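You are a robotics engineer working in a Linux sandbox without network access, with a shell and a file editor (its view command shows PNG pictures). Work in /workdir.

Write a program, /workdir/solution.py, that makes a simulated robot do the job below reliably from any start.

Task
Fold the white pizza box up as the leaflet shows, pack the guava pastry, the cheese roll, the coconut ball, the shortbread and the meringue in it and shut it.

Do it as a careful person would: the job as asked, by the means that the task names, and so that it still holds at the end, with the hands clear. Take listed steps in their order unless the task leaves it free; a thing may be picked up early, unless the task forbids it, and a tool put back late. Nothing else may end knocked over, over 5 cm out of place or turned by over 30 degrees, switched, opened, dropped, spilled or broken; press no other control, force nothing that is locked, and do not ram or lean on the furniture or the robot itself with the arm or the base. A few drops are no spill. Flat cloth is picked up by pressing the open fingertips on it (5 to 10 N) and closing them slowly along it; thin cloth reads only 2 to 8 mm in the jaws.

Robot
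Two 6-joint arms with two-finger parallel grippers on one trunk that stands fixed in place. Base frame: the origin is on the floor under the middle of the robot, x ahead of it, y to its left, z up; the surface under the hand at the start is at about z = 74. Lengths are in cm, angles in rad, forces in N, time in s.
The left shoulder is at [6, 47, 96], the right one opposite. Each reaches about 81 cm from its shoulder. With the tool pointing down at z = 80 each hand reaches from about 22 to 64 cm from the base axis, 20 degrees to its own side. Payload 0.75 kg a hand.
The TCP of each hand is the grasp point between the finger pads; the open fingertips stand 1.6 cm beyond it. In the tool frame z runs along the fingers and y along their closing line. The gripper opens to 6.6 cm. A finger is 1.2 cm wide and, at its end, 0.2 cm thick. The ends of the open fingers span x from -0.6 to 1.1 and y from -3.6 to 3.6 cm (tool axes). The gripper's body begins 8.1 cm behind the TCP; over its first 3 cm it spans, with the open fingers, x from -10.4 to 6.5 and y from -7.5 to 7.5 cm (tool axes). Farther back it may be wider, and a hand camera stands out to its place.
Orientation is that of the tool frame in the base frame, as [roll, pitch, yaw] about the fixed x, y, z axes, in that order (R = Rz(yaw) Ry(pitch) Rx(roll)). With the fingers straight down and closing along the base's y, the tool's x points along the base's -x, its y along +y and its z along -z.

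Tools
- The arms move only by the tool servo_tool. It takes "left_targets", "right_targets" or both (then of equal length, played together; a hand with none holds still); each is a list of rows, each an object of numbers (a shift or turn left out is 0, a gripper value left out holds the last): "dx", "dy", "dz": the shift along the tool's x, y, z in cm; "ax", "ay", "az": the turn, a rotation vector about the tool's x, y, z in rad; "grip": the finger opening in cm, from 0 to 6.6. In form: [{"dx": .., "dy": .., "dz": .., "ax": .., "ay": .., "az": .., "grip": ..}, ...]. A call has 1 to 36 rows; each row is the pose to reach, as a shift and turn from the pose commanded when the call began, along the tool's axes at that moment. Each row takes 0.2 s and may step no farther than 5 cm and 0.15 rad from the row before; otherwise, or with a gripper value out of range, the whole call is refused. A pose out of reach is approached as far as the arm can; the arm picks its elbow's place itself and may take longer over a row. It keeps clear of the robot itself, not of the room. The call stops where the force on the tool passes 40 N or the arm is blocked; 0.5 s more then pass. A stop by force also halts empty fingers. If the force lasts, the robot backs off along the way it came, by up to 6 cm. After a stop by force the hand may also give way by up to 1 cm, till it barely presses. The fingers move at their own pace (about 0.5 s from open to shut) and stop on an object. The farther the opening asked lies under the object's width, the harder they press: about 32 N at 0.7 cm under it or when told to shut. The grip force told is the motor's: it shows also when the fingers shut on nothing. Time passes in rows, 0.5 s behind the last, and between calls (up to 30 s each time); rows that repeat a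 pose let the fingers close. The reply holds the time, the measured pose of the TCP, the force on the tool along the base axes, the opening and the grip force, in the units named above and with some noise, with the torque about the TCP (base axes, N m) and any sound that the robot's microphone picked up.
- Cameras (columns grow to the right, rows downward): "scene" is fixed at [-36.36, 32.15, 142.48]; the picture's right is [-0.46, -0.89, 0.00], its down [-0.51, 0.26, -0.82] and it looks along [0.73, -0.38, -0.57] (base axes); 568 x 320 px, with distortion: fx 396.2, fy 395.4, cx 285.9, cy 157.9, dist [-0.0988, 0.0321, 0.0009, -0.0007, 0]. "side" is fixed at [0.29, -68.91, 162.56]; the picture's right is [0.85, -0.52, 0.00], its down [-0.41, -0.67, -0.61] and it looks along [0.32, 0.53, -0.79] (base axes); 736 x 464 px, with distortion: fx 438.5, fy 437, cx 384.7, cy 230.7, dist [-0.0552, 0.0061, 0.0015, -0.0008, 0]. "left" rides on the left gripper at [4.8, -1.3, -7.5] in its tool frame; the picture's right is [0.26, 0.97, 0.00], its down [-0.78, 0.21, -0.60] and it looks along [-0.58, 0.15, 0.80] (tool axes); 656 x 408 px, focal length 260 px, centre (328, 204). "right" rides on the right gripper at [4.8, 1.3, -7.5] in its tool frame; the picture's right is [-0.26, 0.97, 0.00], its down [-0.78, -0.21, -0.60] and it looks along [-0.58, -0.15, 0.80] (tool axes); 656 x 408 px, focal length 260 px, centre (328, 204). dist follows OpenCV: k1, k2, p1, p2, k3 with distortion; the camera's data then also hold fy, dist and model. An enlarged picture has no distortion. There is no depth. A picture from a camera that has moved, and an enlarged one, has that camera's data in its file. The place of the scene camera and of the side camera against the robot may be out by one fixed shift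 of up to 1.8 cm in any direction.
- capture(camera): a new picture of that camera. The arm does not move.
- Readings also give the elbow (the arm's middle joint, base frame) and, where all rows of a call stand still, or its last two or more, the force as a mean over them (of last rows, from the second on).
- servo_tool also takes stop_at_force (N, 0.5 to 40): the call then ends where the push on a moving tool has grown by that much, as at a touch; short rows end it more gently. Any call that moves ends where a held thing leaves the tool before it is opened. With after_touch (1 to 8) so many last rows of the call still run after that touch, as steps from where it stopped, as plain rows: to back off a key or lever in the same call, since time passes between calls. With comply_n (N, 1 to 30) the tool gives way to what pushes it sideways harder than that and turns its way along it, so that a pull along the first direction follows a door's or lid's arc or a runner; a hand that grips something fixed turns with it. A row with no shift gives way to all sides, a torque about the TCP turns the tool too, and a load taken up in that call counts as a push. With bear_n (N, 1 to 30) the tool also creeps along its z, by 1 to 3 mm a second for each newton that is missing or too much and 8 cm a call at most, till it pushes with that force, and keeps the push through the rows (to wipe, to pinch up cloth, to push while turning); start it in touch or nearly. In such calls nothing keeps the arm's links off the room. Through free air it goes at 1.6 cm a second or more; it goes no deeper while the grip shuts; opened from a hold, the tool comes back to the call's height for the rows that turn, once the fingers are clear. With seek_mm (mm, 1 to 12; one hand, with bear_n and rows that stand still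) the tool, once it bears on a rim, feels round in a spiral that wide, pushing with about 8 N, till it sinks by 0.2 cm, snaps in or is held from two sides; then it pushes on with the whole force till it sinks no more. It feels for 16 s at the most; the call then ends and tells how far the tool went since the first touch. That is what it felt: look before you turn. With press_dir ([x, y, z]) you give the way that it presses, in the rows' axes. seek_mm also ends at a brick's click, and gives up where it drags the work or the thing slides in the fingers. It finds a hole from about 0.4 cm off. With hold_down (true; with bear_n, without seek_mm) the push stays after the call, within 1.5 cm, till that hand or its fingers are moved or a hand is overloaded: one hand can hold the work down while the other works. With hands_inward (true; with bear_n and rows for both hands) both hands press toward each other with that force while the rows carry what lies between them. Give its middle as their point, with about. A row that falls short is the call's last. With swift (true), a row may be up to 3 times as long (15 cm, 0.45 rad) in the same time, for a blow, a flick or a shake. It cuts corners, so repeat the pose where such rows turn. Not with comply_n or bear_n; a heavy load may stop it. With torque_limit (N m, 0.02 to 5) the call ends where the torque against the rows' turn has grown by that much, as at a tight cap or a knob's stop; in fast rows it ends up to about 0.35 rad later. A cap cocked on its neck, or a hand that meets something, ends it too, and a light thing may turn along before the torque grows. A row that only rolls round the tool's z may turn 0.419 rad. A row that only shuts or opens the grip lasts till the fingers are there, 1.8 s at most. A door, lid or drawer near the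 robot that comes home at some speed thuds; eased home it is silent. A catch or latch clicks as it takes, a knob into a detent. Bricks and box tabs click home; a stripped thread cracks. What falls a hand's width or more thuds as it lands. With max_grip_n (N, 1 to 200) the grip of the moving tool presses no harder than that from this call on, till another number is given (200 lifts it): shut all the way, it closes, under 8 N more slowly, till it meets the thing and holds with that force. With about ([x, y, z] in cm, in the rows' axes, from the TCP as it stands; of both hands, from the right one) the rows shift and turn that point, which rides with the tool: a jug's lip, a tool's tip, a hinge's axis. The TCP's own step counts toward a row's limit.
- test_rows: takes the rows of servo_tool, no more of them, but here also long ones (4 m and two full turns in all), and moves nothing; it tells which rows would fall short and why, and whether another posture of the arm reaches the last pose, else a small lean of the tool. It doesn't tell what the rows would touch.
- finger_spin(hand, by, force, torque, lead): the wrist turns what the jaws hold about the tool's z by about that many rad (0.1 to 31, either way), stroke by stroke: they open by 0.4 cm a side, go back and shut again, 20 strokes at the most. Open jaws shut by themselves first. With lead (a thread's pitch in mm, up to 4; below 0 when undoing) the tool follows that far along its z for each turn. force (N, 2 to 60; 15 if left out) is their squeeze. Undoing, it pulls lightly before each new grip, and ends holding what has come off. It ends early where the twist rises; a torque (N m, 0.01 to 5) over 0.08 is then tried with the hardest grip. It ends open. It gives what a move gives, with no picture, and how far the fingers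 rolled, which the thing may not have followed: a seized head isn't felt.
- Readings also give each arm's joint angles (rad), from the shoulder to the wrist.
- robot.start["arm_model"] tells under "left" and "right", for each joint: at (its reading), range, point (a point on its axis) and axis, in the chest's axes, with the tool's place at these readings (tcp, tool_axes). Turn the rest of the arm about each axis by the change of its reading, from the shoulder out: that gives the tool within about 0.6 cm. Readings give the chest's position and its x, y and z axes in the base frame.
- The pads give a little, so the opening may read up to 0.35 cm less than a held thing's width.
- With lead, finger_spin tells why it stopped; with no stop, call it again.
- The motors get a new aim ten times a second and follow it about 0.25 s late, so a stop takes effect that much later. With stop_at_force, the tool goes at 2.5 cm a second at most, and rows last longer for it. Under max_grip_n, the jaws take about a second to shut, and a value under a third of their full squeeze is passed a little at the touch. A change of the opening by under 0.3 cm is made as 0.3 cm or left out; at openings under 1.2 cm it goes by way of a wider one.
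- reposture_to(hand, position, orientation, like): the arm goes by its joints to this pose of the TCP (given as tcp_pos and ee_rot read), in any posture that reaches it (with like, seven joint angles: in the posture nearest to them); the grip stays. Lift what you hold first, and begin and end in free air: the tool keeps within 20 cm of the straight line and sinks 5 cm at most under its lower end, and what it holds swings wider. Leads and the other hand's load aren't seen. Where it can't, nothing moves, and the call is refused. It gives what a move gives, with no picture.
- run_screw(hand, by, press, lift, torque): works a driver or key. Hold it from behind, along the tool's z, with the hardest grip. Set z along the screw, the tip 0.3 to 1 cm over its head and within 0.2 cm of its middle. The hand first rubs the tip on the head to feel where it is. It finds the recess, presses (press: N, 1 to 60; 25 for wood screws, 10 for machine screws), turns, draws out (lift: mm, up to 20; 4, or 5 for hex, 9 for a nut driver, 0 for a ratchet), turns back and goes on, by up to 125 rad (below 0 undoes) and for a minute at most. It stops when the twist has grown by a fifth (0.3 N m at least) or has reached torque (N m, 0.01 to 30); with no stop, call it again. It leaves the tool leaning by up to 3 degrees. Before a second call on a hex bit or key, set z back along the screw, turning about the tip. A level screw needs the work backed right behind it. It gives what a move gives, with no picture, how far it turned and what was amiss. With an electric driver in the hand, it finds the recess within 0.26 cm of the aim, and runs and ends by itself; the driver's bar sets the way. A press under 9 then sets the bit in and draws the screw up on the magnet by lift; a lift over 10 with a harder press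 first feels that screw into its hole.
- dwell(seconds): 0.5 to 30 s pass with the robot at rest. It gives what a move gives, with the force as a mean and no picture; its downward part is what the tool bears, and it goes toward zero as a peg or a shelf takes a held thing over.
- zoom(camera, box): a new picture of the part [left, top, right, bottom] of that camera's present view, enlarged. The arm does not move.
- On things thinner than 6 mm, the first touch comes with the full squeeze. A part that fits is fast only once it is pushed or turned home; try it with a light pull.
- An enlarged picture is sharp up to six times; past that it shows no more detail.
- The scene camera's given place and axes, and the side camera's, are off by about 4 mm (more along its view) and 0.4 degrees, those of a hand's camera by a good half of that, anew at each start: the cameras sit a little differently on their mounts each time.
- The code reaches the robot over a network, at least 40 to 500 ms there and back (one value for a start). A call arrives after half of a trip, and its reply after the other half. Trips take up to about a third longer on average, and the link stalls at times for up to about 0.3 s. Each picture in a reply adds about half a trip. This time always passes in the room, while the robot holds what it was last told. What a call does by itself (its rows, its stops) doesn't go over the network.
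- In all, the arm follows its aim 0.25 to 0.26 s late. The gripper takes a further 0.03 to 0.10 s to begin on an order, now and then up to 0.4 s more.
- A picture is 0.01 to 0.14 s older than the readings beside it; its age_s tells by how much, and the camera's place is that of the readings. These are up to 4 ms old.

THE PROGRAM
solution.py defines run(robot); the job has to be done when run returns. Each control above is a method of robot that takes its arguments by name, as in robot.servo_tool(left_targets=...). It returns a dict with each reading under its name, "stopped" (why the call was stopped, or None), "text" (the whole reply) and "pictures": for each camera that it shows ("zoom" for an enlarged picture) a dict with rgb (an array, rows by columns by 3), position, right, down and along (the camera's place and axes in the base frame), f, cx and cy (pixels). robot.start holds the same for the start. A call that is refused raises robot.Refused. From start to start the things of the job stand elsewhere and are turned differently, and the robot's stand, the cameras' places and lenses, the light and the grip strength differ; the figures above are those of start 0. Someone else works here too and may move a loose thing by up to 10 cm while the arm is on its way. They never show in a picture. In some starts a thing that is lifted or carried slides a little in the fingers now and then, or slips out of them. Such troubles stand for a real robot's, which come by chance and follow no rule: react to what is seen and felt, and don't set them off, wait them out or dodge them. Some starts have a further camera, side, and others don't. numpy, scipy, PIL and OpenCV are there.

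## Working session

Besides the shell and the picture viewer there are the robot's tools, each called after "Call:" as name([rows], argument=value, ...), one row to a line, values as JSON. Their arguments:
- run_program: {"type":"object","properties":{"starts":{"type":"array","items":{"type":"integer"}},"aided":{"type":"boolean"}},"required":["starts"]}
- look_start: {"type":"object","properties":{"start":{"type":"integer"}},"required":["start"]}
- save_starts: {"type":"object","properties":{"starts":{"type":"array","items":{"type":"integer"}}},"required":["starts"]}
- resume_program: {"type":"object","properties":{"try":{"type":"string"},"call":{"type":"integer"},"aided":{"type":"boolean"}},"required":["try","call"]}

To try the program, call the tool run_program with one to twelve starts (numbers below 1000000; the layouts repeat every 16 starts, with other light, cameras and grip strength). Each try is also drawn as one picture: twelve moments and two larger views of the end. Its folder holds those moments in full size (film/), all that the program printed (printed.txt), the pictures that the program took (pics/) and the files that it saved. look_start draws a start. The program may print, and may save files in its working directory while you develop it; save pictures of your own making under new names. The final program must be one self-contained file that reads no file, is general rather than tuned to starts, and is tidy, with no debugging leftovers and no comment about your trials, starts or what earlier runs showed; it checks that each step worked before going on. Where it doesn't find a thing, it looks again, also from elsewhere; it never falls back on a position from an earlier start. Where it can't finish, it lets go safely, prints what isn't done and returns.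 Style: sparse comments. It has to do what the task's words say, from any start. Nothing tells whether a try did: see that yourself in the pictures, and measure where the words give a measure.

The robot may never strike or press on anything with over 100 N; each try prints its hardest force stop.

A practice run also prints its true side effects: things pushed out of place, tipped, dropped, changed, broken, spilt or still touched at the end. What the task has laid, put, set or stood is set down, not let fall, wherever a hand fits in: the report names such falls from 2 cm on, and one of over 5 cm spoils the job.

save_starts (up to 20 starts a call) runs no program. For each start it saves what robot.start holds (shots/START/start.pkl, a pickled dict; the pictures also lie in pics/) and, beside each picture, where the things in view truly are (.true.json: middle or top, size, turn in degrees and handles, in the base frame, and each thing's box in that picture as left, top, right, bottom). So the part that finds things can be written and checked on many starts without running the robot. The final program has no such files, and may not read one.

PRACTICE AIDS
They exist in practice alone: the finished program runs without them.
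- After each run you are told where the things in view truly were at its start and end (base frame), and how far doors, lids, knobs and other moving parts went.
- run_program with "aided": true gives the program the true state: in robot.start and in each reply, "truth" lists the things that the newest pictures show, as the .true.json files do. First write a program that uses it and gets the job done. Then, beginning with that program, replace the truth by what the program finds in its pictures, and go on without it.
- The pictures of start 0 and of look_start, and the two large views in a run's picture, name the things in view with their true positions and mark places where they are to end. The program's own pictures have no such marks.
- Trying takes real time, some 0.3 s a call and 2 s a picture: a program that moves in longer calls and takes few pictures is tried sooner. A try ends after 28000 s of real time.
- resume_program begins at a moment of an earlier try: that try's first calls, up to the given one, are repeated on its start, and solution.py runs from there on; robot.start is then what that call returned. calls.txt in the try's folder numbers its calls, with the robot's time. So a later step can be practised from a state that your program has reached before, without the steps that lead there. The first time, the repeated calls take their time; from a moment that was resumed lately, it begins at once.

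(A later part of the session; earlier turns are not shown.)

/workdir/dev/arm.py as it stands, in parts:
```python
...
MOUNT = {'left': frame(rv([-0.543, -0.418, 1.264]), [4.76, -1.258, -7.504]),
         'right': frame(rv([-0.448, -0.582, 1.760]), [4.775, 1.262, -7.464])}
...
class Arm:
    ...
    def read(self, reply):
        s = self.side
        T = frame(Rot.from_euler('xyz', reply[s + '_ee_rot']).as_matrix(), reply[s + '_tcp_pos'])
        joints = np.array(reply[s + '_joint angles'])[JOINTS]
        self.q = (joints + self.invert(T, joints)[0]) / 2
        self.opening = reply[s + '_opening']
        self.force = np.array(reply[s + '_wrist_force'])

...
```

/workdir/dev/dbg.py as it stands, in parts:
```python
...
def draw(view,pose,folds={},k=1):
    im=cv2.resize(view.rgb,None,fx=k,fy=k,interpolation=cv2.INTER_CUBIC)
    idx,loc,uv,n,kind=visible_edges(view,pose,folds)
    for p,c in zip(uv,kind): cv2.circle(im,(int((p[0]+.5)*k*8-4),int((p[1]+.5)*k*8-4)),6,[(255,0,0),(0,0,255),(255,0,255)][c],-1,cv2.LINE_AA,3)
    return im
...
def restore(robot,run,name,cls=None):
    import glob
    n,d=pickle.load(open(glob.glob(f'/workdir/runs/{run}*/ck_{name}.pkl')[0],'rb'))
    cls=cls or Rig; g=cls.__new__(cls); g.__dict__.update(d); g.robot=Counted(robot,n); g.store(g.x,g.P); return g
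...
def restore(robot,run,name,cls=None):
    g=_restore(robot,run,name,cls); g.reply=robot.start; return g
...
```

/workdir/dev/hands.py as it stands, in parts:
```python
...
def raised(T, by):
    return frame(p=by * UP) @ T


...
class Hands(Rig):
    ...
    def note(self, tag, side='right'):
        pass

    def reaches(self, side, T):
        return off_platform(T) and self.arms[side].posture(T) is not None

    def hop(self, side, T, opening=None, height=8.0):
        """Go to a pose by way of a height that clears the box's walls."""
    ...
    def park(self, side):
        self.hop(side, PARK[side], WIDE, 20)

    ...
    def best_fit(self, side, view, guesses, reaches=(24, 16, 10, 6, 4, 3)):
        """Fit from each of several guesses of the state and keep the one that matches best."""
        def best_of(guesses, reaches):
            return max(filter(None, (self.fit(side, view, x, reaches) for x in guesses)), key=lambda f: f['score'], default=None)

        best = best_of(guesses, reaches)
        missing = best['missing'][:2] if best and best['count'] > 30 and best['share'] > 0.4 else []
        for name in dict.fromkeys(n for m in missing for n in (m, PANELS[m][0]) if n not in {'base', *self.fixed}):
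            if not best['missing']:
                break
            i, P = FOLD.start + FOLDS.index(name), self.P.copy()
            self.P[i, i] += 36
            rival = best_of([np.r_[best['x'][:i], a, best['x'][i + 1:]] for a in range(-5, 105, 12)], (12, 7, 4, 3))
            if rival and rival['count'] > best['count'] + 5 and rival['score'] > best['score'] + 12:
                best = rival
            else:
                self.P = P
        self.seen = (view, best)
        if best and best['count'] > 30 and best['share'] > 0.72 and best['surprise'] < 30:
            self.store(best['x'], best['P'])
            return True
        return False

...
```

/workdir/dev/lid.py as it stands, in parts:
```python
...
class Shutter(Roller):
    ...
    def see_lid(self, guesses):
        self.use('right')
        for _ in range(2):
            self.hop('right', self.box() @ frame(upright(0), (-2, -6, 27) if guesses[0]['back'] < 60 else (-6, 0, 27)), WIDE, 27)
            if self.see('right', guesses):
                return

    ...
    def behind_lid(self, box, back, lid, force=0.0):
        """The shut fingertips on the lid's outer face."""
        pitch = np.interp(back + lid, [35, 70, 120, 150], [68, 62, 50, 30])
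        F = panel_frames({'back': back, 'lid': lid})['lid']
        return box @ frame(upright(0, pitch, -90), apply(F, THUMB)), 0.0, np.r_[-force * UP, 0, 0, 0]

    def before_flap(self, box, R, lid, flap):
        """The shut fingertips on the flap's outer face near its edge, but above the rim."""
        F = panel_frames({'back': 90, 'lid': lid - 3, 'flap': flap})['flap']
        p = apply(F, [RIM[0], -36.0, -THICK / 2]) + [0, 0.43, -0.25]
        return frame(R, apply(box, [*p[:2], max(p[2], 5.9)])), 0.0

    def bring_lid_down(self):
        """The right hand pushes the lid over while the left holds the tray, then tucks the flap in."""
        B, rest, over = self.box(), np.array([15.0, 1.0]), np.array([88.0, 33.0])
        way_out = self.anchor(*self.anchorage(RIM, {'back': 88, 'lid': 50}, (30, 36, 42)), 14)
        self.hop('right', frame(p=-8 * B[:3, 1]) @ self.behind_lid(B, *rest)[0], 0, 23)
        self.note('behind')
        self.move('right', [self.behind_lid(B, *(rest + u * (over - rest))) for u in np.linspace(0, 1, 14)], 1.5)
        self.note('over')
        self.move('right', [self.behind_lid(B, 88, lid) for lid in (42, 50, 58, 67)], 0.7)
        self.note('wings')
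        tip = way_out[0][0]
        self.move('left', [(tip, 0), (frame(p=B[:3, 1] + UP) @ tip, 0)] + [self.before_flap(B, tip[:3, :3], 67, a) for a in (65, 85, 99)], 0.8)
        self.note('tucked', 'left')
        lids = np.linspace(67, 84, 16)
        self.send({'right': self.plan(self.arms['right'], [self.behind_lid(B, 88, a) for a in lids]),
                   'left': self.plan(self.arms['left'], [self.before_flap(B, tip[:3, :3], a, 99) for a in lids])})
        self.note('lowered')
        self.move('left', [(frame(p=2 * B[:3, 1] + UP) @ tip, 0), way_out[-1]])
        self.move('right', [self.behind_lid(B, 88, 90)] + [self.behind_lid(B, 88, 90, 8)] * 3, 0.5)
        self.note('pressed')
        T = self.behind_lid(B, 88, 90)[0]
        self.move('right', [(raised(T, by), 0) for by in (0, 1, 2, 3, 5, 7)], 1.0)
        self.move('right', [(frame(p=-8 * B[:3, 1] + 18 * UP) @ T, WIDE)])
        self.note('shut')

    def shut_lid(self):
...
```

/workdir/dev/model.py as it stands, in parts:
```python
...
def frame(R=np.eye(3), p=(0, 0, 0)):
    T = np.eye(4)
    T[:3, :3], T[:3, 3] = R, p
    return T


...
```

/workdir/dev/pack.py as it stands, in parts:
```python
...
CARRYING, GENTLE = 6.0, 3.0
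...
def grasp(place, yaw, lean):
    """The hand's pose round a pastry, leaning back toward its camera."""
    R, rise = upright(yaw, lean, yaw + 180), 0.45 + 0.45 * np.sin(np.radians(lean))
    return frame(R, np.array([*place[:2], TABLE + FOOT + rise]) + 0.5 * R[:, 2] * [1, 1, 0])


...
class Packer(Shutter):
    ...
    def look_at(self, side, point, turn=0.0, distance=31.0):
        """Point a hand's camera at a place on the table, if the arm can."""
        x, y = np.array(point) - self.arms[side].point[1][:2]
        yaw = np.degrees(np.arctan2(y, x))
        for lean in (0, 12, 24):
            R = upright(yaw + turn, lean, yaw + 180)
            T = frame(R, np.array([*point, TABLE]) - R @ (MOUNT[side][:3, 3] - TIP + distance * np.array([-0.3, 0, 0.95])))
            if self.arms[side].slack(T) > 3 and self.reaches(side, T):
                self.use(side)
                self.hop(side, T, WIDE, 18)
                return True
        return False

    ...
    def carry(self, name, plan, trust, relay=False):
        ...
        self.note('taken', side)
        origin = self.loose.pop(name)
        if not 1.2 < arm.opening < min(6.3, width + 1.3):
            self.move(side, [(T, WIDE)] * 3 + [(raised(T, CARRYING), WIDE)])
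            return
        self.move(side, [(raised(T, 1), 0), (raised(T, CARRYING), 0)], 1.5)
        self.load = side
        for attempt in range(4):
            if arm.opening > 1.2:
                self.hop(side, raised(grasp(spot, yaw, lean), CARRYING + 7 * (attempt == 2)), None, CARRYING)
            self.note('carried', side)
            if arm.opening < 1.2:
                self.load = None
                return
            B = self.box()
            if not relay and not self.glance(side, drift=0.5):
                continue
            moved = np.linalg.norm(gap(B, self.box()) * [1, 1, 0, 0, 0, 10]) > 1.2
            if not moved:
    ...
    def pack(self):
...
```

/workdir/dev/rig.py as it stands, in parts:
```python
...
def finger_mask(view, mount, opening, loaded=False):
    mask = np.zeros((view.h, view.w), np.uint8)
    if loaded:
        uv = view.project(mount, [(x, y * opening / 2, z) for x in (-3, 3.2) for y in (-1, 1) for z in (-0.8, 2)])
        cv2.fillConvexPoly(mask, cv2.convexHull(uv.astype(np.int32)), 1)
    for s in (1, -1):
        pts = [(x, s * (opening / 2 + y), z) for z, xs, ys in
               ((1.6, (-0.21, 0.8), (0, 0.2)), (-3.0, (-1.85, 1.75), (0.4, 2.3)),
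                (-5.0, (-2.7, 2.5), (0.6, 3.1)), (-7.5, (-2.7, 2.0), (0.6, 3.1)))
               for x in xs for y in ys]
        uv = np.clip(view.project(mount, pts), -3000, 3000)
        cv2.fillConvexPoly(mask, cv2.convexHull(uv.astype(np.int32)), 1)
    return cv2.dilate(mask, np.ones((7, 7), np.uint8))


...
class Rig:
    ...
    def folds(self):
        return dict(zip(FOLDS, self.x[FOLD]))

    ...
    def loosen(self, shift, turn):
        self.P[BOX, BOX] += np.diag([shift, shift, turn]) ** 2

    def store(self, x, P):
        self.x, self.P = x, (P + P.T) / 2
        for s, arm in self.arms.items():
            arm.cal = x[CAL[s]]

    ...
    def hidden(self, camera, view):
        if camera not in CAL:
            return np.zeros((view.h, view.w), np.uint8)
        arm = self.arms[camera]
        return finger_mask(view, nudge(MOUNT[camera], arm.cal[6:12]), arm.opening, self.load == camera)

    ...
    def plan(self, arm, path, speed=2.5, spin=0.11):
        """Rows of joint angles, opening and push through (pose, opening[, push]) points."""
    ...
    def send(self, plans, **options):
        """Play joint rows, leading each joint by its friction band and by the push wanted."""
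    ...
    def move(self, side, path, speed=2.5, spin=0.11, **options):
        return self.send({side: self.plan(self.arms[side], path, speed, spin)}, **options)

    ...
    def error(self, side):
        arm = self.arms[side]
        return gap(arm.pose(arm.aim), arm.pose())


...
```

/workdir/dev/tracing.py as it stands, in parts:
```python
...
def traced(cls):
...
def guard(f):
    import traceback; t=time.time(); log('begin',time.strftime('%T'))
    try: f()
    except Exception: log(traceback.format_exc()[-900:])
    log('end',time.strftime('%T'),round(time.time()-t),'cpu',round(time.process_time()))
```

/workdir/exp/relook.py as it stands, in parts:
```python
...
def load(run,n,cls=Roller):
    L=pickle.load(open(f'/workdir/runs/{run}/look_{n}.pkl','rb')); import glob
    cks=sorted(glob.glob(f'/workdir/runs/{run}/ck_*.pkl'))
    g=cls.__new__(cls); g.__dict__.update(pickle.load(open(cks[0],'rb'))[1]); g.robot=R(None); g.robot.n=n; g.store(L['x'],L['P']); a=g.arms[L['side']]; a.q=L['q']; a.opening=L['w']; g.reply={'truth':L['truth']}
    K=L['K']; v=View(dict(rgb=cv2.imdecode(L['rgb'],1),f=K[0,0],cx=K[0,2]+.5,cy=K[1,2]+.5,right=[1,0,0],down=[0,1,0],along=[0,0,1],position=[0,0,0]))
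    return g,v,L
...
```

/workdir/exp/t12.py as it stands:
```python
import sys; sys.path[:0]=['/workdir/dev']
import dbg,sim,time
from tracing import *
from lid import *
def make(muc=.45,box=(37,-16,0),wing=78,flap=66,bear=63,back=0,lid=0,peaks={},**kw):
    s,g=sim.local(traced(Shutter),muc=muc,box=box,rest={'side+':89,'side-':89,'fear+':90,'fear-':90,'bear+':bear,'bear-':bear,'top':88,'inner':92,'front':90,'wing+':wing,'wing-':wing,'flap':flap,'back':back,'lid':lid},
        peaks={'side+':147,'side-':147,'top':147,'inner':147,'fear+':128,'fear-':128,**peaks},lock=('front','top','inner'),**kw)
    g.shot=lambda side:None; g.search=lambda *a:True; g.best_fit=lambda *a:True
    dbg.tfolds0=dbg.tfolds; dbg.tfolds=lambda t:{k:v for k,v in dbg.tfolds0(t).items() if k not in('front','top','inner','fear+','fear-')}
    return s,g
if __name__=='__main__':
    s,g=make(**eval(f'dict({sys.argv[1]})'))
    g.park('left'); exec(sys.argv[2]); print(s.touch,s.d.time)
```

```bash
cd /workdir; python3 - <<'E'
s=open('dev/lid.py').read()
a=s.index("        self.move('left', [(tip, 0), (frame(p=B[:3, 1] + UP) @ tip, 0)] + [self.before_flap")
b=s.index("        self.move('left', [(frame(p=2 * B[:3, 1] + UP) @ tip, 0), way_out[-1]])")
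s=s[:a]+"""        self.move('left', [(tip, 0), (frame(p=B[:3, 1] + UP) @ tip, 0)] + [self.before_flap(B, tip[:3, :3], 67, a) for a in (65, 85, 104)], 0.8)
        self.note('tucked', 'left')

        def lower(lids, more):
            self.send({'right': self.plan(self.arms['right'], [self.behind_lid(B, 88, a) for a in lids]),
                       'left': self.plan(self.arms['left'], [self.before_flap(B, tip[:3, :3], a, min(107, 186 - a) + more) for a in lids])})
            self.note('lowered')

        for more in (0, 6, 12):
            lower(np.linspace(67, 85, 16), more)
            if self.error('right')[2] < 0.65:
                break
            lower(np.linspace(84, 69, 8), more)
"""+s[b:]
open('dev/lid.py','w').write(s)
E
python3 exp/t12.py "box=(32,-9,0),bear=84,wing=83,flap=83,load=0" "g.see();g.raise_lid();g.see();g.shut_lid()" | cut -c1-230 | tail -9
```

```text
behind    #18 t52 r (0.0 -35.8 4.9) (0.0 -35.8 4.9) e(0.0 -0.0 -0.0) F(-6 4 9) w-0.00/0 box(31.9 -9.4 -0.2 0.0 0.0) back=22 lid=7 flap=82 side+=89 side-=89 bear+=84 bear-=84 wing+=83 wing-=83
over      #19 t59 r (0.2 -3.0 17.1) (0.2 -3.0 17.1) e(0.2 -0.1 0.0) F(-7 -8 3) w-0.00/0 box(31.9 -9.4 -0.2 0.1 0.0) back=89 lid=31 flap=82 side+=89 side-=89 bear+=89 bear-=89 wing+=83 wing-=83
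wings     #20 t62 r (0.2 2.7 11.2) (0.2 2.7 11.2) e(0.2 -0.0 0.1) F(-6 -10 4) w-0.00/0 box(31.9 -9.4 -0.2 0.0 0.0) back=91 lid=63 flap=82 side+=89 side-=89 bear+=90 bear-=90 wing+=86 wing-=86
tucked    #21 t66 l (-0.3 8.1 9.7) (-0.3 8.1 9.7) e(0.2 0.0 0.1) F(-7 13 3) w0.00/0 box(32.0 -9.4 -0.3 0.0 0.0) back=88 lid=66 flap=100 side+=89 side-=89 bear+=89 bear-=89 wing+=86 wing-=86
lowered   #22 t69 r (0.2 4.0 7.1) (0.2 4.0 7.1) e(0.2 0.0 0.2) F(-6 -9 7) w-0.00/0 box(32.0 -9.5 -0.3 0.0 0.0) back=89 lid=83 flap=94 side+=89 side-=89 bear+=89 bear-=89 wing+=86 wing-=86
pressed   #24 t73 r (-0.2 3.7 4.9) (-0.2 3.7 4.9) e(-0.2 -0.4 -0.8) F(3 3 7) w-0.02/0 box(31.9 -9.5 -0.3 0.0 0.0) back=87 lid=94 flap=87 side+=89 side-=89 bear+=89 bear-=89 wing+=87 wing-=87
shut      #26 t77 r (-0.0 -1.1 25.3) (-0.0 -6.8 22.0) e(-0.0 -0.0 -0.1) F(-1 0 -7) w6.60/0 box(31.9 -9.5 -0.3 0.0 0.0) back=87 lid=94 flap=87 side+=89 side-=89 bear+=89 bear-=89 wing+=87 wing-=87
seen      #28 t82 r (-6.0 3.4 27.0) (-6.0 -3.2 27.0) e(0.0 -0.0 -0.0) F(-6 -14 -6) w6.60/0 box(31.9 -9.5 -0.3 0.0 0.0) back=87 lid=94 flap=87 side+=89 side-=89 bear+=89 bear-=89 wing+=87 wing-=87
{} 81.900000000027
```

```bash
cd /workdir; cat > solution.py <<'E'
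import sys; sys.path[:0]=['/workdir/dev','/workdir/exp']
from tracing import *
from pack import *
def run(robot):
    g=restore(robot,'047_start3','375',traced(Packer))
    def go():
        g.load=None; g.loose={}; g.packed={}; g.vacated=[]
        g.pack()
        g.note('packed')
        g.use('right'); g.see_lid([{'back':g.folds['back']}])
        g.shut_lid()
        g.park('left'); g.park('right')
    guard(go)
E
ls runs/047_start3/ck_37*
```

```text
runs/047_start3/ck_370.pkl
runs/047_start3/ck_371.pkl
runs/047_start3/ck_373.pkl
runs/047_start3/ck_375.pkl
runs/047_start3/ck_377.pkl
runs/047_start3/ck_378.pkl
runs/047_start3/ck_379.pkl
```

Call:
resume_program(try="047_start3", call=375, aided=true)

```text
start 3: the program ran to its end; ended at 1035 s after 29 calls; force stops 0; side effects: sweet shortbread is still touched; picture: runs/048_start3/film.png
truly, at the start (base frame, cm): white pizza box middle [34.3, -25.3, 74.1], turned -166.0 degrees; guava pastry middle [36.3, 13.4, 75.4], turned -40.0 degrees; white pizza box inside top [34.3, -25.4, 74.3], turned -166.0 degrees; cheese roll middle [42.9, 8.1, 75.5], turned -40.0 degrees; coconut ball middle [42.4, 19.6, 75.8], turned -45.0 degrees; shortbread middle [50.5, 15.9, 75.3], turned -45.0 degrees; meringue middle [48.5, 25.8, 75.9], turned -43.0 degrees; white pizza box front wall middle [31.4, -13.5, 74.1], turned to -0.0 degrees (shut 90.0, open 0.0); white pizza box left front ear middle [44.5, -10.1, 74.1], turned to -0.0 degrees (shut 90.0, open 0.0); white pizza box wall top middle [30.7, -10.9, 74.1], turned to -0.0 degrees (shut 90.0, open 0.0); white pizza box left side middle [47.4, -22.0, 74.1], turned to 0.0 degrees (shut 90.0, open 0.0); white pizza box inner wall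 middle [30.1, -8.3, 74.1], turned to 0.0 degrees (shut 90.0, open 0.0); baking sheet middle [45.4, 16.7, 74.4], turned -44.0 degrees; white pizza box back wall middle [37.1, -37.0, 74.1], turned to -0.0 degrees (shut 90.0, open 0.0); white pizza box right front ear middle [18.2, -16.6, 74.1], turned to -0.0 degrees (shut 90.0, open 0.0); white pizza box left back ear middle [50.3, -33.7, 74.1], turned to 0.0 degrees (shut 90.0, open 0.0)
truly, at the end (base frame, cm): white pizza box middle [32.3, -12.9, 74.1], turned -180.0 degrees; guava pastry middle [36.3, 13.4, 75.4], turned -40.0 degrees; white pizza box inside top [32.3, -13.1, 74.3], turned -180.0 degrees; cheese roll middle [42.5, 12.6, 75.5], turned -37.0 degrees; coconut ball middle [42.4, 19.6, 75.8], turned -45.0 degrees; shortbread middle [32.6, -8.9, 81.2], turned -71.0 degrees; meringue middle [48.5, 25.8, 75.9], turned -43.0 degrees; white pizza box wall top middle [32.3, -3.6, 79.0], turned to 82.6 degrees (shut 90.0, open 0.0); white pizza box inner wall middle [32.3, -4.0, 76.7], turned to 96.4 degrees (shut 90.0, open 0.0); white pizza box front wall middle [32.3, -3.3, 76.6], turned to 89.5 degrees (shut 90.0, open 0.0); white pizza box left side middle [43.5, -12.9, 76.6], turned to 89.6 degrees (shut 90.0, open 0.0); white pizza box right side middle [21.1, -13.0, 76.6], turned to 88.8 degrees (shut 90.0, open 0.0); white pizza box left back ear middle [40.9, -22.5, 76.6], turned to 84.4 degrees (shut 90.0, open 0.0); white pizza box right back ear middle [23.8, -22.7, 76.6], turned to 81.8 degrees (shut 90.0, open 0.0); white pizza box back wall middle [32.4, -24.8, 75.2], turned to 26.0 degrees (shut 90.0, open 0.0); white pizza box lid flap middle [32.5, -42.4, 86.7], turned to 83.1 degrees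 (shut 90.0, open 0.0)
truly, parts that move: white pizza box front wall turns from 90 (shut) to 0 (open) degrees: -0 at the start, -0 to 89.5 on the way, 89.5 at the end; white pizza box left front ear turns from 90 (shut) to 0 (open) degrees: -0 at the start, -0 to -0 on the way, -0 at the end; white pizza box wall top turns from 90 (shut) to 0 (open) degrees: -0 at the start, -0 to 82.6 on the way, 82.6 at the end; white pizza box left side turns from 90 (shut) to 0 (open) degrees: 0 at the start, 0 to 89.9 on the way, 89.6 at the end; white pizza box inner wall turns from 90 (shut) to 0 (open) degrees: 0 at the start, 0 to 96.6 on the way, 96.4 at the end; white pizza box back wall turns from 90 (shut) to 0 (open) degrees: -0 at the start, -0 to 80.3 on the way, 26 at the end; white pizza box right front ear turns from 90 (shut) to 0 (open) degrees: -0 at the start, -0 to 89.8 on the way, 89.8 at the end; white pizza box left back ear turns from 90 (shut) to 0 (open) degrees: 0 at the start, 0 to 84.4 on the way, 84.4 at the end
```

```bash
cd /workdir; ls runs | tail -2; cut -c1-260 runs/048*/log.txt | sed 's/side+=[0-9]* side-=[0-9]*//; s/front=.*inner=[0-9]*//' | head -120
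```

```text
047_start3
048_start3
begin 12:58:44
   spot l #378 sho (50.1 14.8 0) m0.04 e(-0.8 -0.3) | coc (41.9 18.7 0) m0.02 e(-0.8 -0.2) | gua (35.7 12.4 48) m0.07 e(-0.9 -0.2) | mer (48.1 24.9 0) m0.08 e(-0.7 -0.2)
   spot l #380 sho (50.0 14.8 0) m0.02 e(-0.8 -0.3)
   spot l #382 sho (49.9 14.9 0) m0.07 e(-1.0 -0.2) | coc (41.8 18.7 0) m0.03 e(-0.9 -0.1) | mer (47.9 24.9 0) m0.14 e(-0.9 -0.2)
   spot l #384 mer (47.9 24.8 0) m0.04 e(-0.9 -0.3)
   spot l #386 sho (50.0 15.0 0) m0.04 e(-0.8 -0.2) | che (42.2 7.3 138) m0.07 e(-1.0 -0.1) | coc (41.9 18.8 0) m0.03 e(-0.8 -0.0)
plan cheese roll ('left', 0) 408 59 [27.1 -9.4] #386 t999 r (-2.4 -31.3 27.9) (-2.4 -37.9 27.8) e(-0.3 -0.2 -0.1) F(2 1 1) w6.56/0 box(32.3 -12.9 0.0 0.0 0.0) flap=83 top=83  wing-=83 wing+=83 side-=89
   spot l #388 sho (50.1 14.9 0) m0.05 e(-0.8 -0.2) | gua (35.6 12.8 48) m0.14 e(-1.0 0.1) | che (42.2 7.3 138) m0.07 e(-1.0 -0.1) | mer (48.1 24.8 0) m0.12 e(-0.7 -0.2)
   spot l #390 sho (50.2 15.0 0) m0.04 e(-0.7 -0.2)
   spot l #392 sho (50.0 14.9 0) m0.05 e(-0.8 -0.2) | che (41.9 11.7 141) m0.07 e(-0.9 -0.1) | gua (35.6 12.8 48) m0.13 e(-1.0 0.1) | mer (48.0 24.8 0) m0.12 e(-0.8 -0.2)
plan shortbread ('left', 10) 280 284 [ 32.7 -10.1] #392 t1010 r (-2.5 -31.3 27.9) (-2.4 -37.8 27.9) e(-0.3 -0.2 -0.1) F(2 0 -0) w6.56/0 box(32.3 -12.9 0.0 0.0 0.0) top=83 flap=83  side+=90 wing-=83 wing+=83
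   spot l #394 sho (50.0 14.8 0) m0.05 e(-0.8 -0.4)
   spot l #396 sho (50.0 14.8 0) m0.04 e(-0.9 -0.4)
taken     #399 t1026 l (19.9 28.6 1.2) (14.8 27.7 1.2) e(0.4 -0.4 0.3) F(-3 2 2) w5.10/4 box(32.3 -12.9 0.0 0.0 0.0) flap=83  wing+=83 side+=90
carried   #401 t1031 l (2.8 4.0 7.5) (-2.2 2.6 7.4) e(0.3 -0.1 0.5) F(-8 14 -0) w5.10/4 box(32.3 -12.9 0.0 0.0 0.0) top=83 inner=96 front=90  bear+=84 back=26 bear-=82 flap=83
   ok l #402 n159 s0.87 u7 at(31.4 -13.5 -0.8) off(-0.9 -0.6 -0.8) wing-=85
carried   #403 t1034 l (2.7 2.7 7.2) (-2.3 3.9 7.1) e(0.2 -0.1 0.2) F(-3 3 0) w5.10/4 box(32.3 -12.9 0.0 0.0 0.0) top=83 inner=96 front=90  bear+=84 bear-=82 back=26 flap=83
   NO l #404 n157 s0.66 u2 at(31.4 -13.5 -0.9) off(-0.9 -0.6 -0.9) wing-=82
   NO l #404 n159 s0.66 u2 at(31.4 -13.5 -0.9) off(-0.9 -0.6 -0.9) wing-=82
   NO l #404 n116 s0.34 u2 at(29.8 -41.0 -13.7) off(-2.5 -28.1 -13.7) wing-=85
v/pack.py", line 272, in pack
    self.carry(name, plan, tries[name] % 3 == 2, relay)
    ~~~~~~~~~~^^^^^^^^^^^^^^^^^^^^^^^^^^^^^^^^^^^^^^^^^
  File "/workdir/dev/pack.py", line 218, in carry
    self.hop(side, raised(grasp(spot, yaw, lean), CARRYING + 7 * (attempt == 2)), None, CARRYING)
    ~~~~~~~~^^^^^^^^^^^^^^^^^^^^^^^^^^^^^^^^^^^^^^^^^^^^^^^^^^^^^^^^^^^^^^^^^^^^^^^^^^^^^^^^^^^^^
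  File "/workdir/dev/hands.py", line 87, in hop
    if self.travel(side, before + after + [T], opening):
       ~~~~~~~~~~~^^^^^^^^^^^^^^^^^^^^^^^^^^^^^^^^^^^^^
  File "/workdir/dev/rig.py", line 285, in travel
    rows = self.plan(arm, self.route(side, poses, opening, False), speed, 0.125)
                          ~~~~~~~~~~^^^^^^^^^^^^^^^^^^^^^^^^^^^^^
  File "/workdir/dev/rig.py", line 271, in route
    raise OutOfReach(f'{side} hand: {T[:3, 3].round(1)}')
rig.OutOfReach: left hand: [ 31.4 -10.1  87.9]

end 13:00:48 124 cpu 9
```

```bash
cd /workdir; ls runs/048_start3/pics | head -40; python3 - <<'E'
import cv2,glob,numpy as np
fs=sorted(glob.glob('/workdir/runs/048_start3/pics/*left.png'))
ims=[cv2.resize(cv2.imread(f),None,fx=.75,fy=.75,interpolation=cv2.INTER_AREA) for f in fs[-12:]]
for im,f in zip(ims,fs[-12:]): cv2.putText(im,f.split('/')[-1],(3,14),0,.5,(0,0,255),1)
while len(ims)%3: ims.append(ims[0]*0)
cv2.imwrite('/workdir/v.png',np.vstack([np.hstack(ims[i:i+3]) for i in range(0,len(ims),3)]))
E
```

```text
434_right.json
434_right.png
438_left.json
438_left.png
440_left.json
440_left.png
442_left.json
442_left.png
444_left.json
444_left.png
446_left.json
446_left.png
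448_left.json
448_left.png
450_left.json
450_left.png
452_left.json
452_left.png
454_left.json
454_left.png
456_left.json
456_left.png
462_left.json
462_left.png
464_left.json
464_left.png
```

View /workdir/v.png

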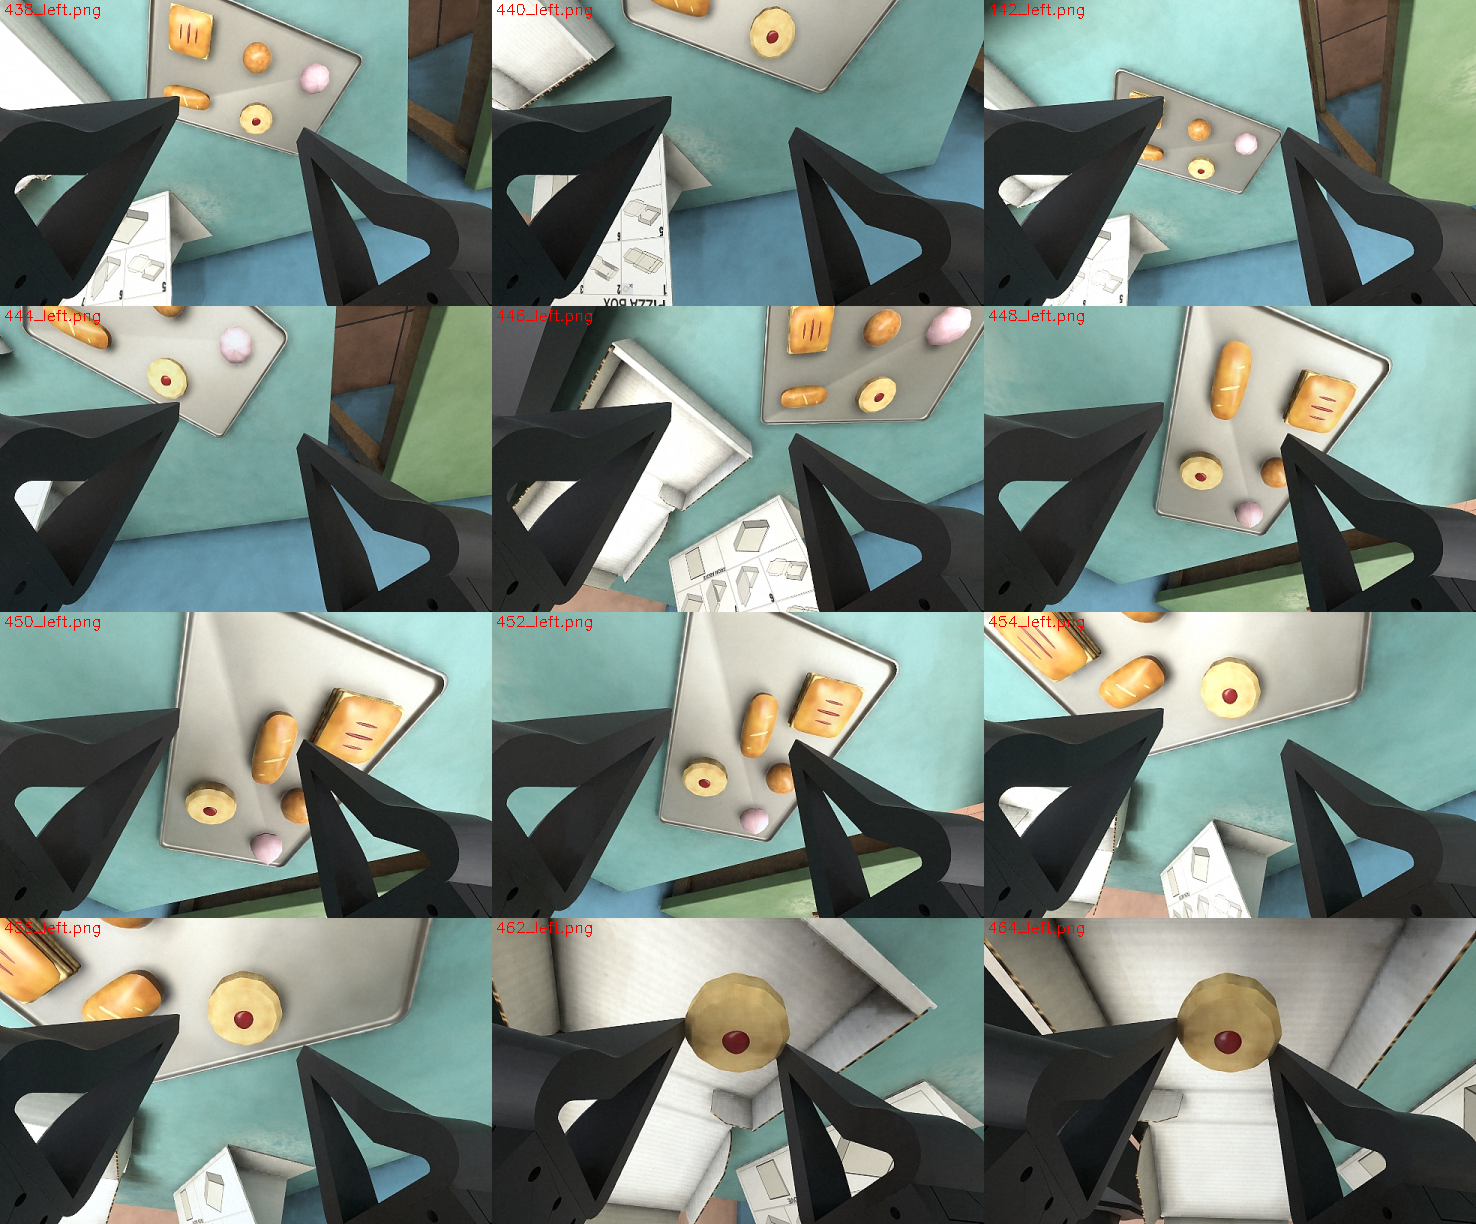

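```bash
cd /workdir; ls exp; cat exp/relook.py 2>/dev/null | head -40
```

```text
__pycache__
col.py
crush.py
ear.py
find.py
hold.py
ideal.py
leanmap.py
leanmap2.py
pack1.py
pry2.py
pry3.py
pry4.py
pry5.py
pry6.py
pry7.py
pry8.py
reach.py
relook.py
roll.py
roll2.py
roll3.py
roll4.py
spot1.py
spot2.py
t1.py
t10.py
t11.py
t12.py
t13.py
t2.py
t3.py
t4.py
t5.py
t6.py
t7.py
t8.py
t9.py
import sys; sys.path[:0]=['/workdir/dev']
import dbg,util,time,pickle
from tracing import *
from roll import *
dbg.LOG=sys.stdout
class R:
    def __init__(s,st): s.start=st; s.n=0
def load(run,n,cls=Roller):
    L=pickle.load(open(f'/workdir/runs/{run}/look_{n}.pkl','rb')); import glob
    cks=sorted(glob.glob(f'/workdir/runs/{run}/ck_*.pkl'))
    g=cls.__new__(cls); g.__dict__.update(pickle.load(open(cks[0],'rb'))[1]); g.robot=R(None); g.robot.n=n; g.store(L['x'],L['P']); a=g.arms[L['side']]; a.q=L['q']; a.opening=L['w']; g.reply={'truth':L['truth']}
    K=L['K']; v=View(dict(rgb=cv2.imdecode(L['rgb'],1),f=K[0,0],cx=K[0,2]+.5,cy=K[1,2]+.5,right=[1,0,0],down=[0,1,0],along=[0,0,1],position=[0,0,0]))
    return g,v,L
if __name__=='__main__':
    import os; os.chdir('/tmp')
    for n in sys.argv[2:]:
        g,v,L=load(sys.argv[1],int(n),traced(Roller)); t=time.time()
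        g.best_fit(L['side'],v,L['guesses']); print(round(time.time()-t,1),g.seen[1]['missing'])
    cv2.imwrite('/workdir/v.png',draw(v,g.seen[1]['pose'],g.seen[1]['folds'],2)[...,::-1])
```

```bash
cd /workdir; python3 exp/relook.py 048_start3 404 | cut -c1-200
```

```text
   NO l #404 n115 s0.33 u2 at(29.9 -40.9 -13.5) off(-2.4 -28.0 -13.5) wing-=85
1.0 ['front', 'side+', 'wing-', 'wing+']
```

```bash
cd /tmp; python3 - <<'E'
import sys; sys.path[:0]=['/workdir/dev','/workdir/exp']
from relook import *
g,v,L=load('048_start3',404,traced(Roller))
d=pickle.load(open('/workdir/runs/048_start3/ck_403.pkl','rb'))[1]
g.store(d['x'],d['P']); g.load='left'; g.loosen(.5,.015)
g.best_fit('left',v,[g.x]); f=g.seen[1]; print(f['missing'])
im=draw(v,f['pose'],f['folds'],2); m=cv2.resize(g.hidden('left',v),None,fx=2,fy=2); im[m>0]=im[m>0]//2+[0,60,0]
cv2.imwrite('/workdir/v.png',im[...,::-1])
E
```

```text
   NO l #404 n163 s0.69 u2 at(31.4 -13.5 -1.0) off(-0.9 -0.6 -1.0) wing-=82
['side-']
```

View /workdir/v.png

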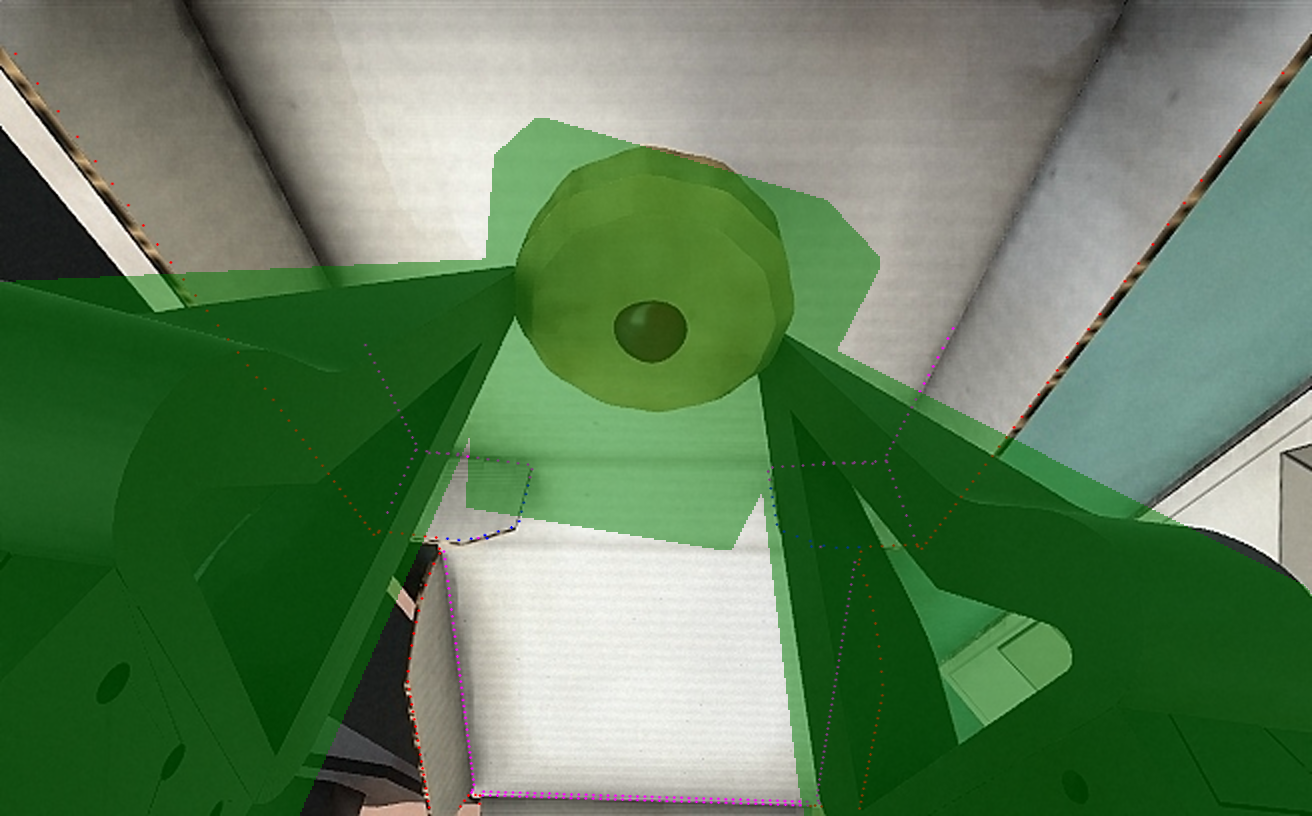

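```bash
cd /workdir; python3 - <<'E'
def sub(f,a,b):
    s=open(f).read(); assert a in s,(f,a); open(f,'w').write(s.replace(a,b))
sub('dev/hands.py',"best['share'] > 0.72 and","best['share'] > (0.55 if self.load else 0.72) and")
sub('dev/rig.py',"for x in (-3, 3.2)","for x in (-3, 3.6)")
sub('dev/pack.py',"distance * np.array([-0.3, 0, 0.95])","distance * np.array([-0.2, -0.05 * MOUNT[side][1, 3], 0.98])")
sub('dev/pack.py',"""            if arm.opening > 1.2:
                self.hop(side, raised(grasp(spot, yaw, lean), CARRYING + 7 * (attempt == 2)), None, CARRYING)
""","""            over = [raised(grasp(spot, yaw, lean), CARRYING + by) for by in (6, 3, 0)[0 if attempt == 2 else 2:]]
            if arm.opening > 1.2:
                self.hop(side, next((P for P in over if self.reaches(side, P)), over[-1]), None, CARRYING)
""")
sub('solution.py',"        g.pack()\n","        g.see_lid([{'back': a, 'lid': 4, 'flap': 80} for a in (25, 12, 38, 0)])\n        g.pack()\n")
E
```

```text
(no output)
```

Call:
resume_program(try="047_start3", call=375, aided=true)

```text
start 3: the program ran to its end; ended at 1124 s after 78 calls; force stops 0; side effects: none; picture: runs/049_start3/film.png
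truly, at the start (base frame, cm): white pizza box middle [34.3, -25.3, 74.1], turned -166.0 degrees; guava pastry middle [36.3, 13.4, 75.4], turned -40.0 degrees; white pizza box inside top [34.3, -25.4, 74.3], turned -166.0 degrees; cheese roll middle [42.9, 8.1, 75.5], turned -40.0 degrees; coconut ball middle [42.4, 19.6, 75.8], turned -45.0 degrees; shortbread middle [50.5, 15.9, 75.3], turned -45.0 degrees; meringue middle [48.5, 25.8, 75.9], turned -43.0 degrees; white pizza box front wall middle [31.4, -13.5, 74.1], turned to -0.0 degrees (shut 90.0, open 0.0); white pizza box left front ear middle [44.5, -10.1, 74.1], turned to -0.0 degrees (shut 90.0, open 0.0); white pizza box wall top middle [30.7, -10.9, 74.1], turned to -0.0 degrees (shut 90.0, open 0.0); white pizza box left side middle [47.4, -22.0, 74.1], turned to 0.0 degrees (shut 90.0, open 0.0); white pizza box inner wall middle [30.1, -8.3, 74.1], turned to 0.0 degrees (shut 90.0, open 0.0); baking sheet middle [45.4, 16.7, 74.4], turned -44.0 degrees; white pizza box back wall middle [37.1, -37.0, 74.1], turned to -0.0 degrees (shut 90.0, open 0.0); white pizza box right front ear middle [18.2, -16.6, 74.1], turned to -0.0 degrees (shut 90.0, open 0.0); white pizza box left back ear middle [50.3, -33.7, 74.1], turned to 0.0 degrees (shut 90.0, open 0.0)
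truly, at the end (base frame, cm): white pizza box middle [32.3, -12.9, 74.1], turned -180.0 degrees; guava pastry middle [36.3, 13.4, 75.4], turned -40.0 degrees; white pizza box inside top [32.3, -13.1, 74.3], turned -180.0 degrees; cheese roll middle [42.5, 12.6, 75.5], turned -37.0 degrees; coconut ball middle [42.4, 19.6, 75.8], turned -45.0 degrees; shortbread middle [32.3, -8.8, 75.2], turned -71.0 degrees; meringue middle [25.9, -9.5, 75.8], turned -39.0 degrees; white pizza box right front ear middle [24.0, -3.7, 76.6], turned to 89.8 degrees (shut 90.0, open 0.0); white pizza box right side middle [21.1, -13.0, 76.6], turned to 88.8 degrees (shut 90.0, open 0.0); white pizza box wall top middle [32.3, -3.6, 79.0], turned to 82.6 degrees (shut 90.0, open 0.0); white pizza box inner wall middle [32.3, -4.0, 76.7], turned to 96.4 degrees (shut 90.0, open 0.0); white pizza box front wall middle [32.3, -3.3, 76.6], turned to 89.5 degrees (shut 90.0, open 0.0); white pizza box right back ear middle [23.8, -22.7, 76.6], turned to 81.8 degrees (shut 90.0, open 0.0); white pizza box lid flap middle [32.5, -42.4, 86.7], turned to 83.1 degrees (shut 90.0, open 0.0); white pizza box back wall middle [32.4, -24.8, 75.2], turned to 26.0 degrees (shut 90.0, open 0.0); white pizza box left side middle [43.5, -12.9, 76.6], turned to 89.6 degrees (shut 90.0, open 0.0)
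truly, parts that move: white pizza box front wall turns from 90 (shut) to 0 (open) degrees: -0 at the start, -0 to 89.5 on the way, 89.5 at the end; white pizza box left front ear turns from 90 (shut) to 0 (open) degrees: -0 at the start, -0 to -0 on the way, -0 at the end; white pizza box wall top turns from 90 (shut) to 0 (open) degrees: -0 at the start, -0 to 82.6 on the way, 82.6 at the end; white pizza box left side turns from 90 (shut) to 0 (open) degrees: 0 at the start, 0 to 89.6 on the way, 89.6 at the end; white pizza box inner wall turns from 90 (shut) to 0 (open) degrees: 0 at the start, 0 to 96.4 on the way, 96.4 at the end; white pizza box back wall turns from 90 (shut) to 0 (open) degrees: -0 at the start, -0 to 26 on the way, 26 at the end; white pizza box right front ear turns from 90 (shut) to 0 (open) degrees: -0 at the start, -0 to 89.8 on the way, 89.8 at the end; white pizza box left back ear turns from 90 (shut) to 0 (open) degrees: 0 at the start, 0 to 84.4 on the way, 84.4 at the end
```

```bash
cd /workdir; cat > lg.sh <<'E'
#!/bin/bash
# short log: drop the truth folds from state lines
sed -E '/^ /!s/ (side|fear|bear|wing)[+-]=[0-9-]*//g; /^ /!s/ (front|top|inner)=[0-9-]*//g' runs/$1/log.txt | cut -c1-${2:-220}
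E
chmod +x lg.sh; ./lg.sh 049_start3 | head -130
```

```text
begin 13:04:19
   ok r #378 n311 s0.97 u5 at(32.6 -13.6 -0.9) off(0.3 -0.7 -0.9) back=23 lid=7!2 flap=82 wing-=81
   spot l #381 sho (50.0 14.8 0) m0.03 e(-0.8 -0.3) | coc (41.9 18.7 0) m0.02 e(-0.9 -0.2) | che (42.1 7.1 138) m0.07 e(-1.1 -0.3) | mer (48.0 24.9 0) m0.07 e(-0.8 -0.2)
   spot l #383 
   spot l #385 sho (49.9 14.8 0) m0.08 e(-0.9 -0.3) | coc (41.8 18.7 0) m0.03 e(-0.9 -0.2) | mer (48.0 24.8 0) m0.12 e(-0.8 -0.3)
   spot l #387 sho (49.9 14.7 0) m0.06 e(-0.9 -0.4)
   spot l #389 sho (50.2 15.0 0) m0.05 e(-0.6 -0.2) | che (42.3 7.3 138) m0.07 e(-0.9 -0.1)
   spot r #392 sho (51.4 15.1 0) m0.05 e(0.6 -0.1) | coc (43.2 18.9 0) m0.05 e(0.5 0.0) | che (43.4 7.2 138) m0.06 e(0.2 -0.2)
   spot r #394 
   spot r #396 sho (51.6 15.1 0) m0.09 e(0.8 -0.1) | coc (43.4 18.9 0) m0.06 e(0.7 0.0) | gua (37.3 12.9 51) m0.06 e(0.7 0.2) | che (43.6 7.2 138) m0.06 e(0.3 -0.1) | mer (49.5 25.0 0) m0.13 e(0.7 -0.1)
plan cheese roll ('left', 0) 408 74 [27.1 -9.3] #396 t1016 r (-10.3 10.0 21.0) (-4.3 7.2 21.0) e(0.2 -0.0 -0.3) F(5 8 0) w6.56/0 box(32.3 -12.9 0.0 0.0 0.0) back=26
   spot l #399 sho (50.0 15.0 0) m0.04 e(-0.8 -0.2) | gua (35.5 12.8 48) m0.14 e(-1.1 0.1) | che (42.2 7.3 138) m0.08 e(-1.0 -0.1) | mer (48.1 24.9 0) m0.12 e(-0.8 -0.2)
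   spot l #401 sho (50.1 15.0 0) m0.04 e(-0.7 -0.2)
   spot l #403 sho (50.0 15.0 0) m0.05 e(-0.8 -0.2) | gua (35.6 12.8 48) m0.12 e(-1.0 0.1) | che (41.9 11.7 141) m0.09 e(-0.9 -0.1) | mer (48.0 24.9 0) m0.12 e(-0.8 -0.2)
plan shortbread ('left', 10) 280 284 [ 32.7 -10.1] #403 t1029 r (-2.1 -31.1 28.1) (-2.0 -37.6 28.0) e(0.0 0.1 0.0) F(-3 1 -3) w6.56/0 box(32.3 -12.9 0.0 0.0 0.0) flap=83
   spot l #405 sho (50.0 14.8 0) m0.05 e(-0.8 -0.4) | che (41.8 11.7 141) m0.12 e(-1.0 -0.2)
   spot l #407 sho (50.0 14.7 0) m0.04 e(-0.9 -0.5)
taken     #410 t1045 l (19.6 28.6 1.1) (14.5 27.7 1.1) e(0.1 -0.4 0.2) F(-7 5 1) w5.16/2 box(32.3 -12.9 0.0 0.0 0.0) flap=83
carried   #412 t1050 l (2.7 3.9 7.4) (-2.3 2.6 7.3) e(0.2 -0.2 0.4) F(-7 15 0) w5.16/2 box(32.3 -12.9 0.0 0.0 0.0) back=26 flap=83
   ok l #413 n155 s0.85 u7 at(31.4 -13.5 -0.8) off(-0.9 -0.6 -0.8) 
carried   #414 t1053 l (2.7 2.7 7.1) (-2.3 4.0 7.0) e(0.2 -0.1 0.1) F(-4 6 -0) w5.16/2 box(32.3 -12.9 0.0 0.0 0.0) back=26 flap=83
   ok l #415 n170 s0.74 u1 at(31.4 -13.5 -0.8) off(-0.9 -0.6 -0.8) 
down      #417 t1057 l (2.4 2.9 0.9) (-2.6 4.2 1.0) e(-0.1 0.1 0.0) F(-8 13 4) w5.16/3 box(32.3 -12.9 0.0 0.0 0.0) back=26 flap=83
   spot l #420 sho* (31.5 -9.4 0) m0.03 e(0.1 0.0)
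plan guava pastry ('left', 31) 328 284 [ 31.3 -17.7] #420 t1061 r (-0.8 -31.2 28.2) (-0.7 -37.8 28.1) e(0.1 0.0 0.1) F(-1 -0 -0) w6.56/0 box(32.3 -12.9 0.0 0.0 0.0) flap=83 back=26
   spot l #422 coc (42.0 18.8 0) m0.13 e(0.5 -0.2)
   spot l #424 sho* (31.3 -10.1 0) m0.42 e(-0.0 -0.6) | coc (41.9 18.7 0) m0.02 e(0.5 -0.3) | che (41.9 11.6 141) m0.09 e(0.4 -0.3) | mer (48.1 24.9 0) m0.07 e(0.5 -0.3)
   spot l #426 
   spot l #428 coc (41.9 18.7 0) m0.03 e(0.5 -0.3) | mer (48.1 24.8 0) m0.12 e(0.5 -0.3)
   spot l #430 
   spot l #432 sho* (31.4 -9.5 0) m0.04 e(0.1 -0.1) | che (42.0 11.8 141) m0.07 e(0.4 -0.2)
   spot r #435 sho* (32.7 -9.5 0) m0.04 e(1.3 -0.1) | coc (43.3 18.9 0) m0.07 e(1.9 -0.1) | che (43.2 11.7 141) m0.10 e(1.6 -0.3)
   spot r #437 
   spot r #439 sho* (32.8 -9.5 0) m0.04 e(1.4 -0.1) | coc (43.4 19.0 0) m0.06 e(1.9 -0.0) | che (43.2 11.7 141) m0.08 e(1.6 -0.2) | gua (37.4 13.0 48) m0.08 e(2.0 0.2) | mer (49.6 25.0 0) m0.15 e(2.0 -0.2)
plan meringue ('left', 0) 370 14 [25.1 -9.9] #439 t1094 r (-10.5 9.9 21.1) (-4.5 7.3 21.1) e(-0.0 0.0 -0.2) F(4 9 -0) w6.56/0 box(32.3 -12.9 0.0 0.0 0.0) back=26
   spot l #442 mer (48.1 24.8 0) m0.06 e(0.5 -0.4)
   spot l #444 mer (48.2 24.8 0) m0.09 e(0.6 -0.3)
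taken     #447 t1112 l (15.8 40.5 0.8) (16.6 36.5 0.8) e(-0.1 -0.1 -0.1) F(0 -0 2) w4.05/3 box(32.3 -12.9 0.0 0.0 0.0) flap=83 back=26
carried   #449 t1118 l (-6.5 5.4 7.2) (-5.4 1.5 7.2) e(0.3 -0.0 0.3) F(-7 16 1) w4.05/3 box(32.3 -12.9 0.0 0.0 0.0) flap=83 back=26
   ok l #450 n128 s0.96 u1 at(31.2 -13.6 -1.0) off(-1.1 -0.7 -1.0) 
down      #452 t1122 l (-6.7 5.3 1.1) (-5.7 1.4 1.1) e(0.1 -0.2 0.3) F(2 -4 1) w4.05/2 box(32.3 -12.9 0.0 0.0 0.0) back=26 flap=83
   ~^^
  File "solution.py", line 9, in go
    g.pack()
    ~~~~~~^^
  File "/workdir/dev/pack.py", line 273, in pack
    self.carry(name, plan, tries[name] % 3 == 2, relay)
    ~~~~~~~~~~^^^^^^^^^^^^^^^^^^^^^^^^^^^^^^^^^^^^^^^^^
  File "/workdir/dev/pack.py", line 233, in carry
    self.hop(side, raised(place, CARRYING + 4), WIDE)
    ~~~~~~~~^^^^^^^^^^^^^^^^^^^^^^^^^^^^^^^^^^^^^^^^^
  File "/workdir/dev/hands.py", line 87, in hop
    if self.travel(side, before + after + [T], opening):
       ~~~~~~~~~~~^^^^^^^^^^^^^^^^^^^^^^^^^^^^^^^^^^^^^
  File "/workdir/dev/rig.py", line 285, in travel
    rows = self.plan(arm, self.route(side, poses, opening, False), speed, 0.125)
                          ~~~~~~~~~~^^^^^^^^^^^^^^^^^^^^^^^^^^^^^
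  File "/workdir/dev/rig.py", line 271, in route
    raise OutOfReach(f'{side} hand: {T[:3, 3].round(1)}')
rig.OutOfReach: left hand: [ 25.  -10.   84.9]

end 13:08:58 279 cpu 15
```

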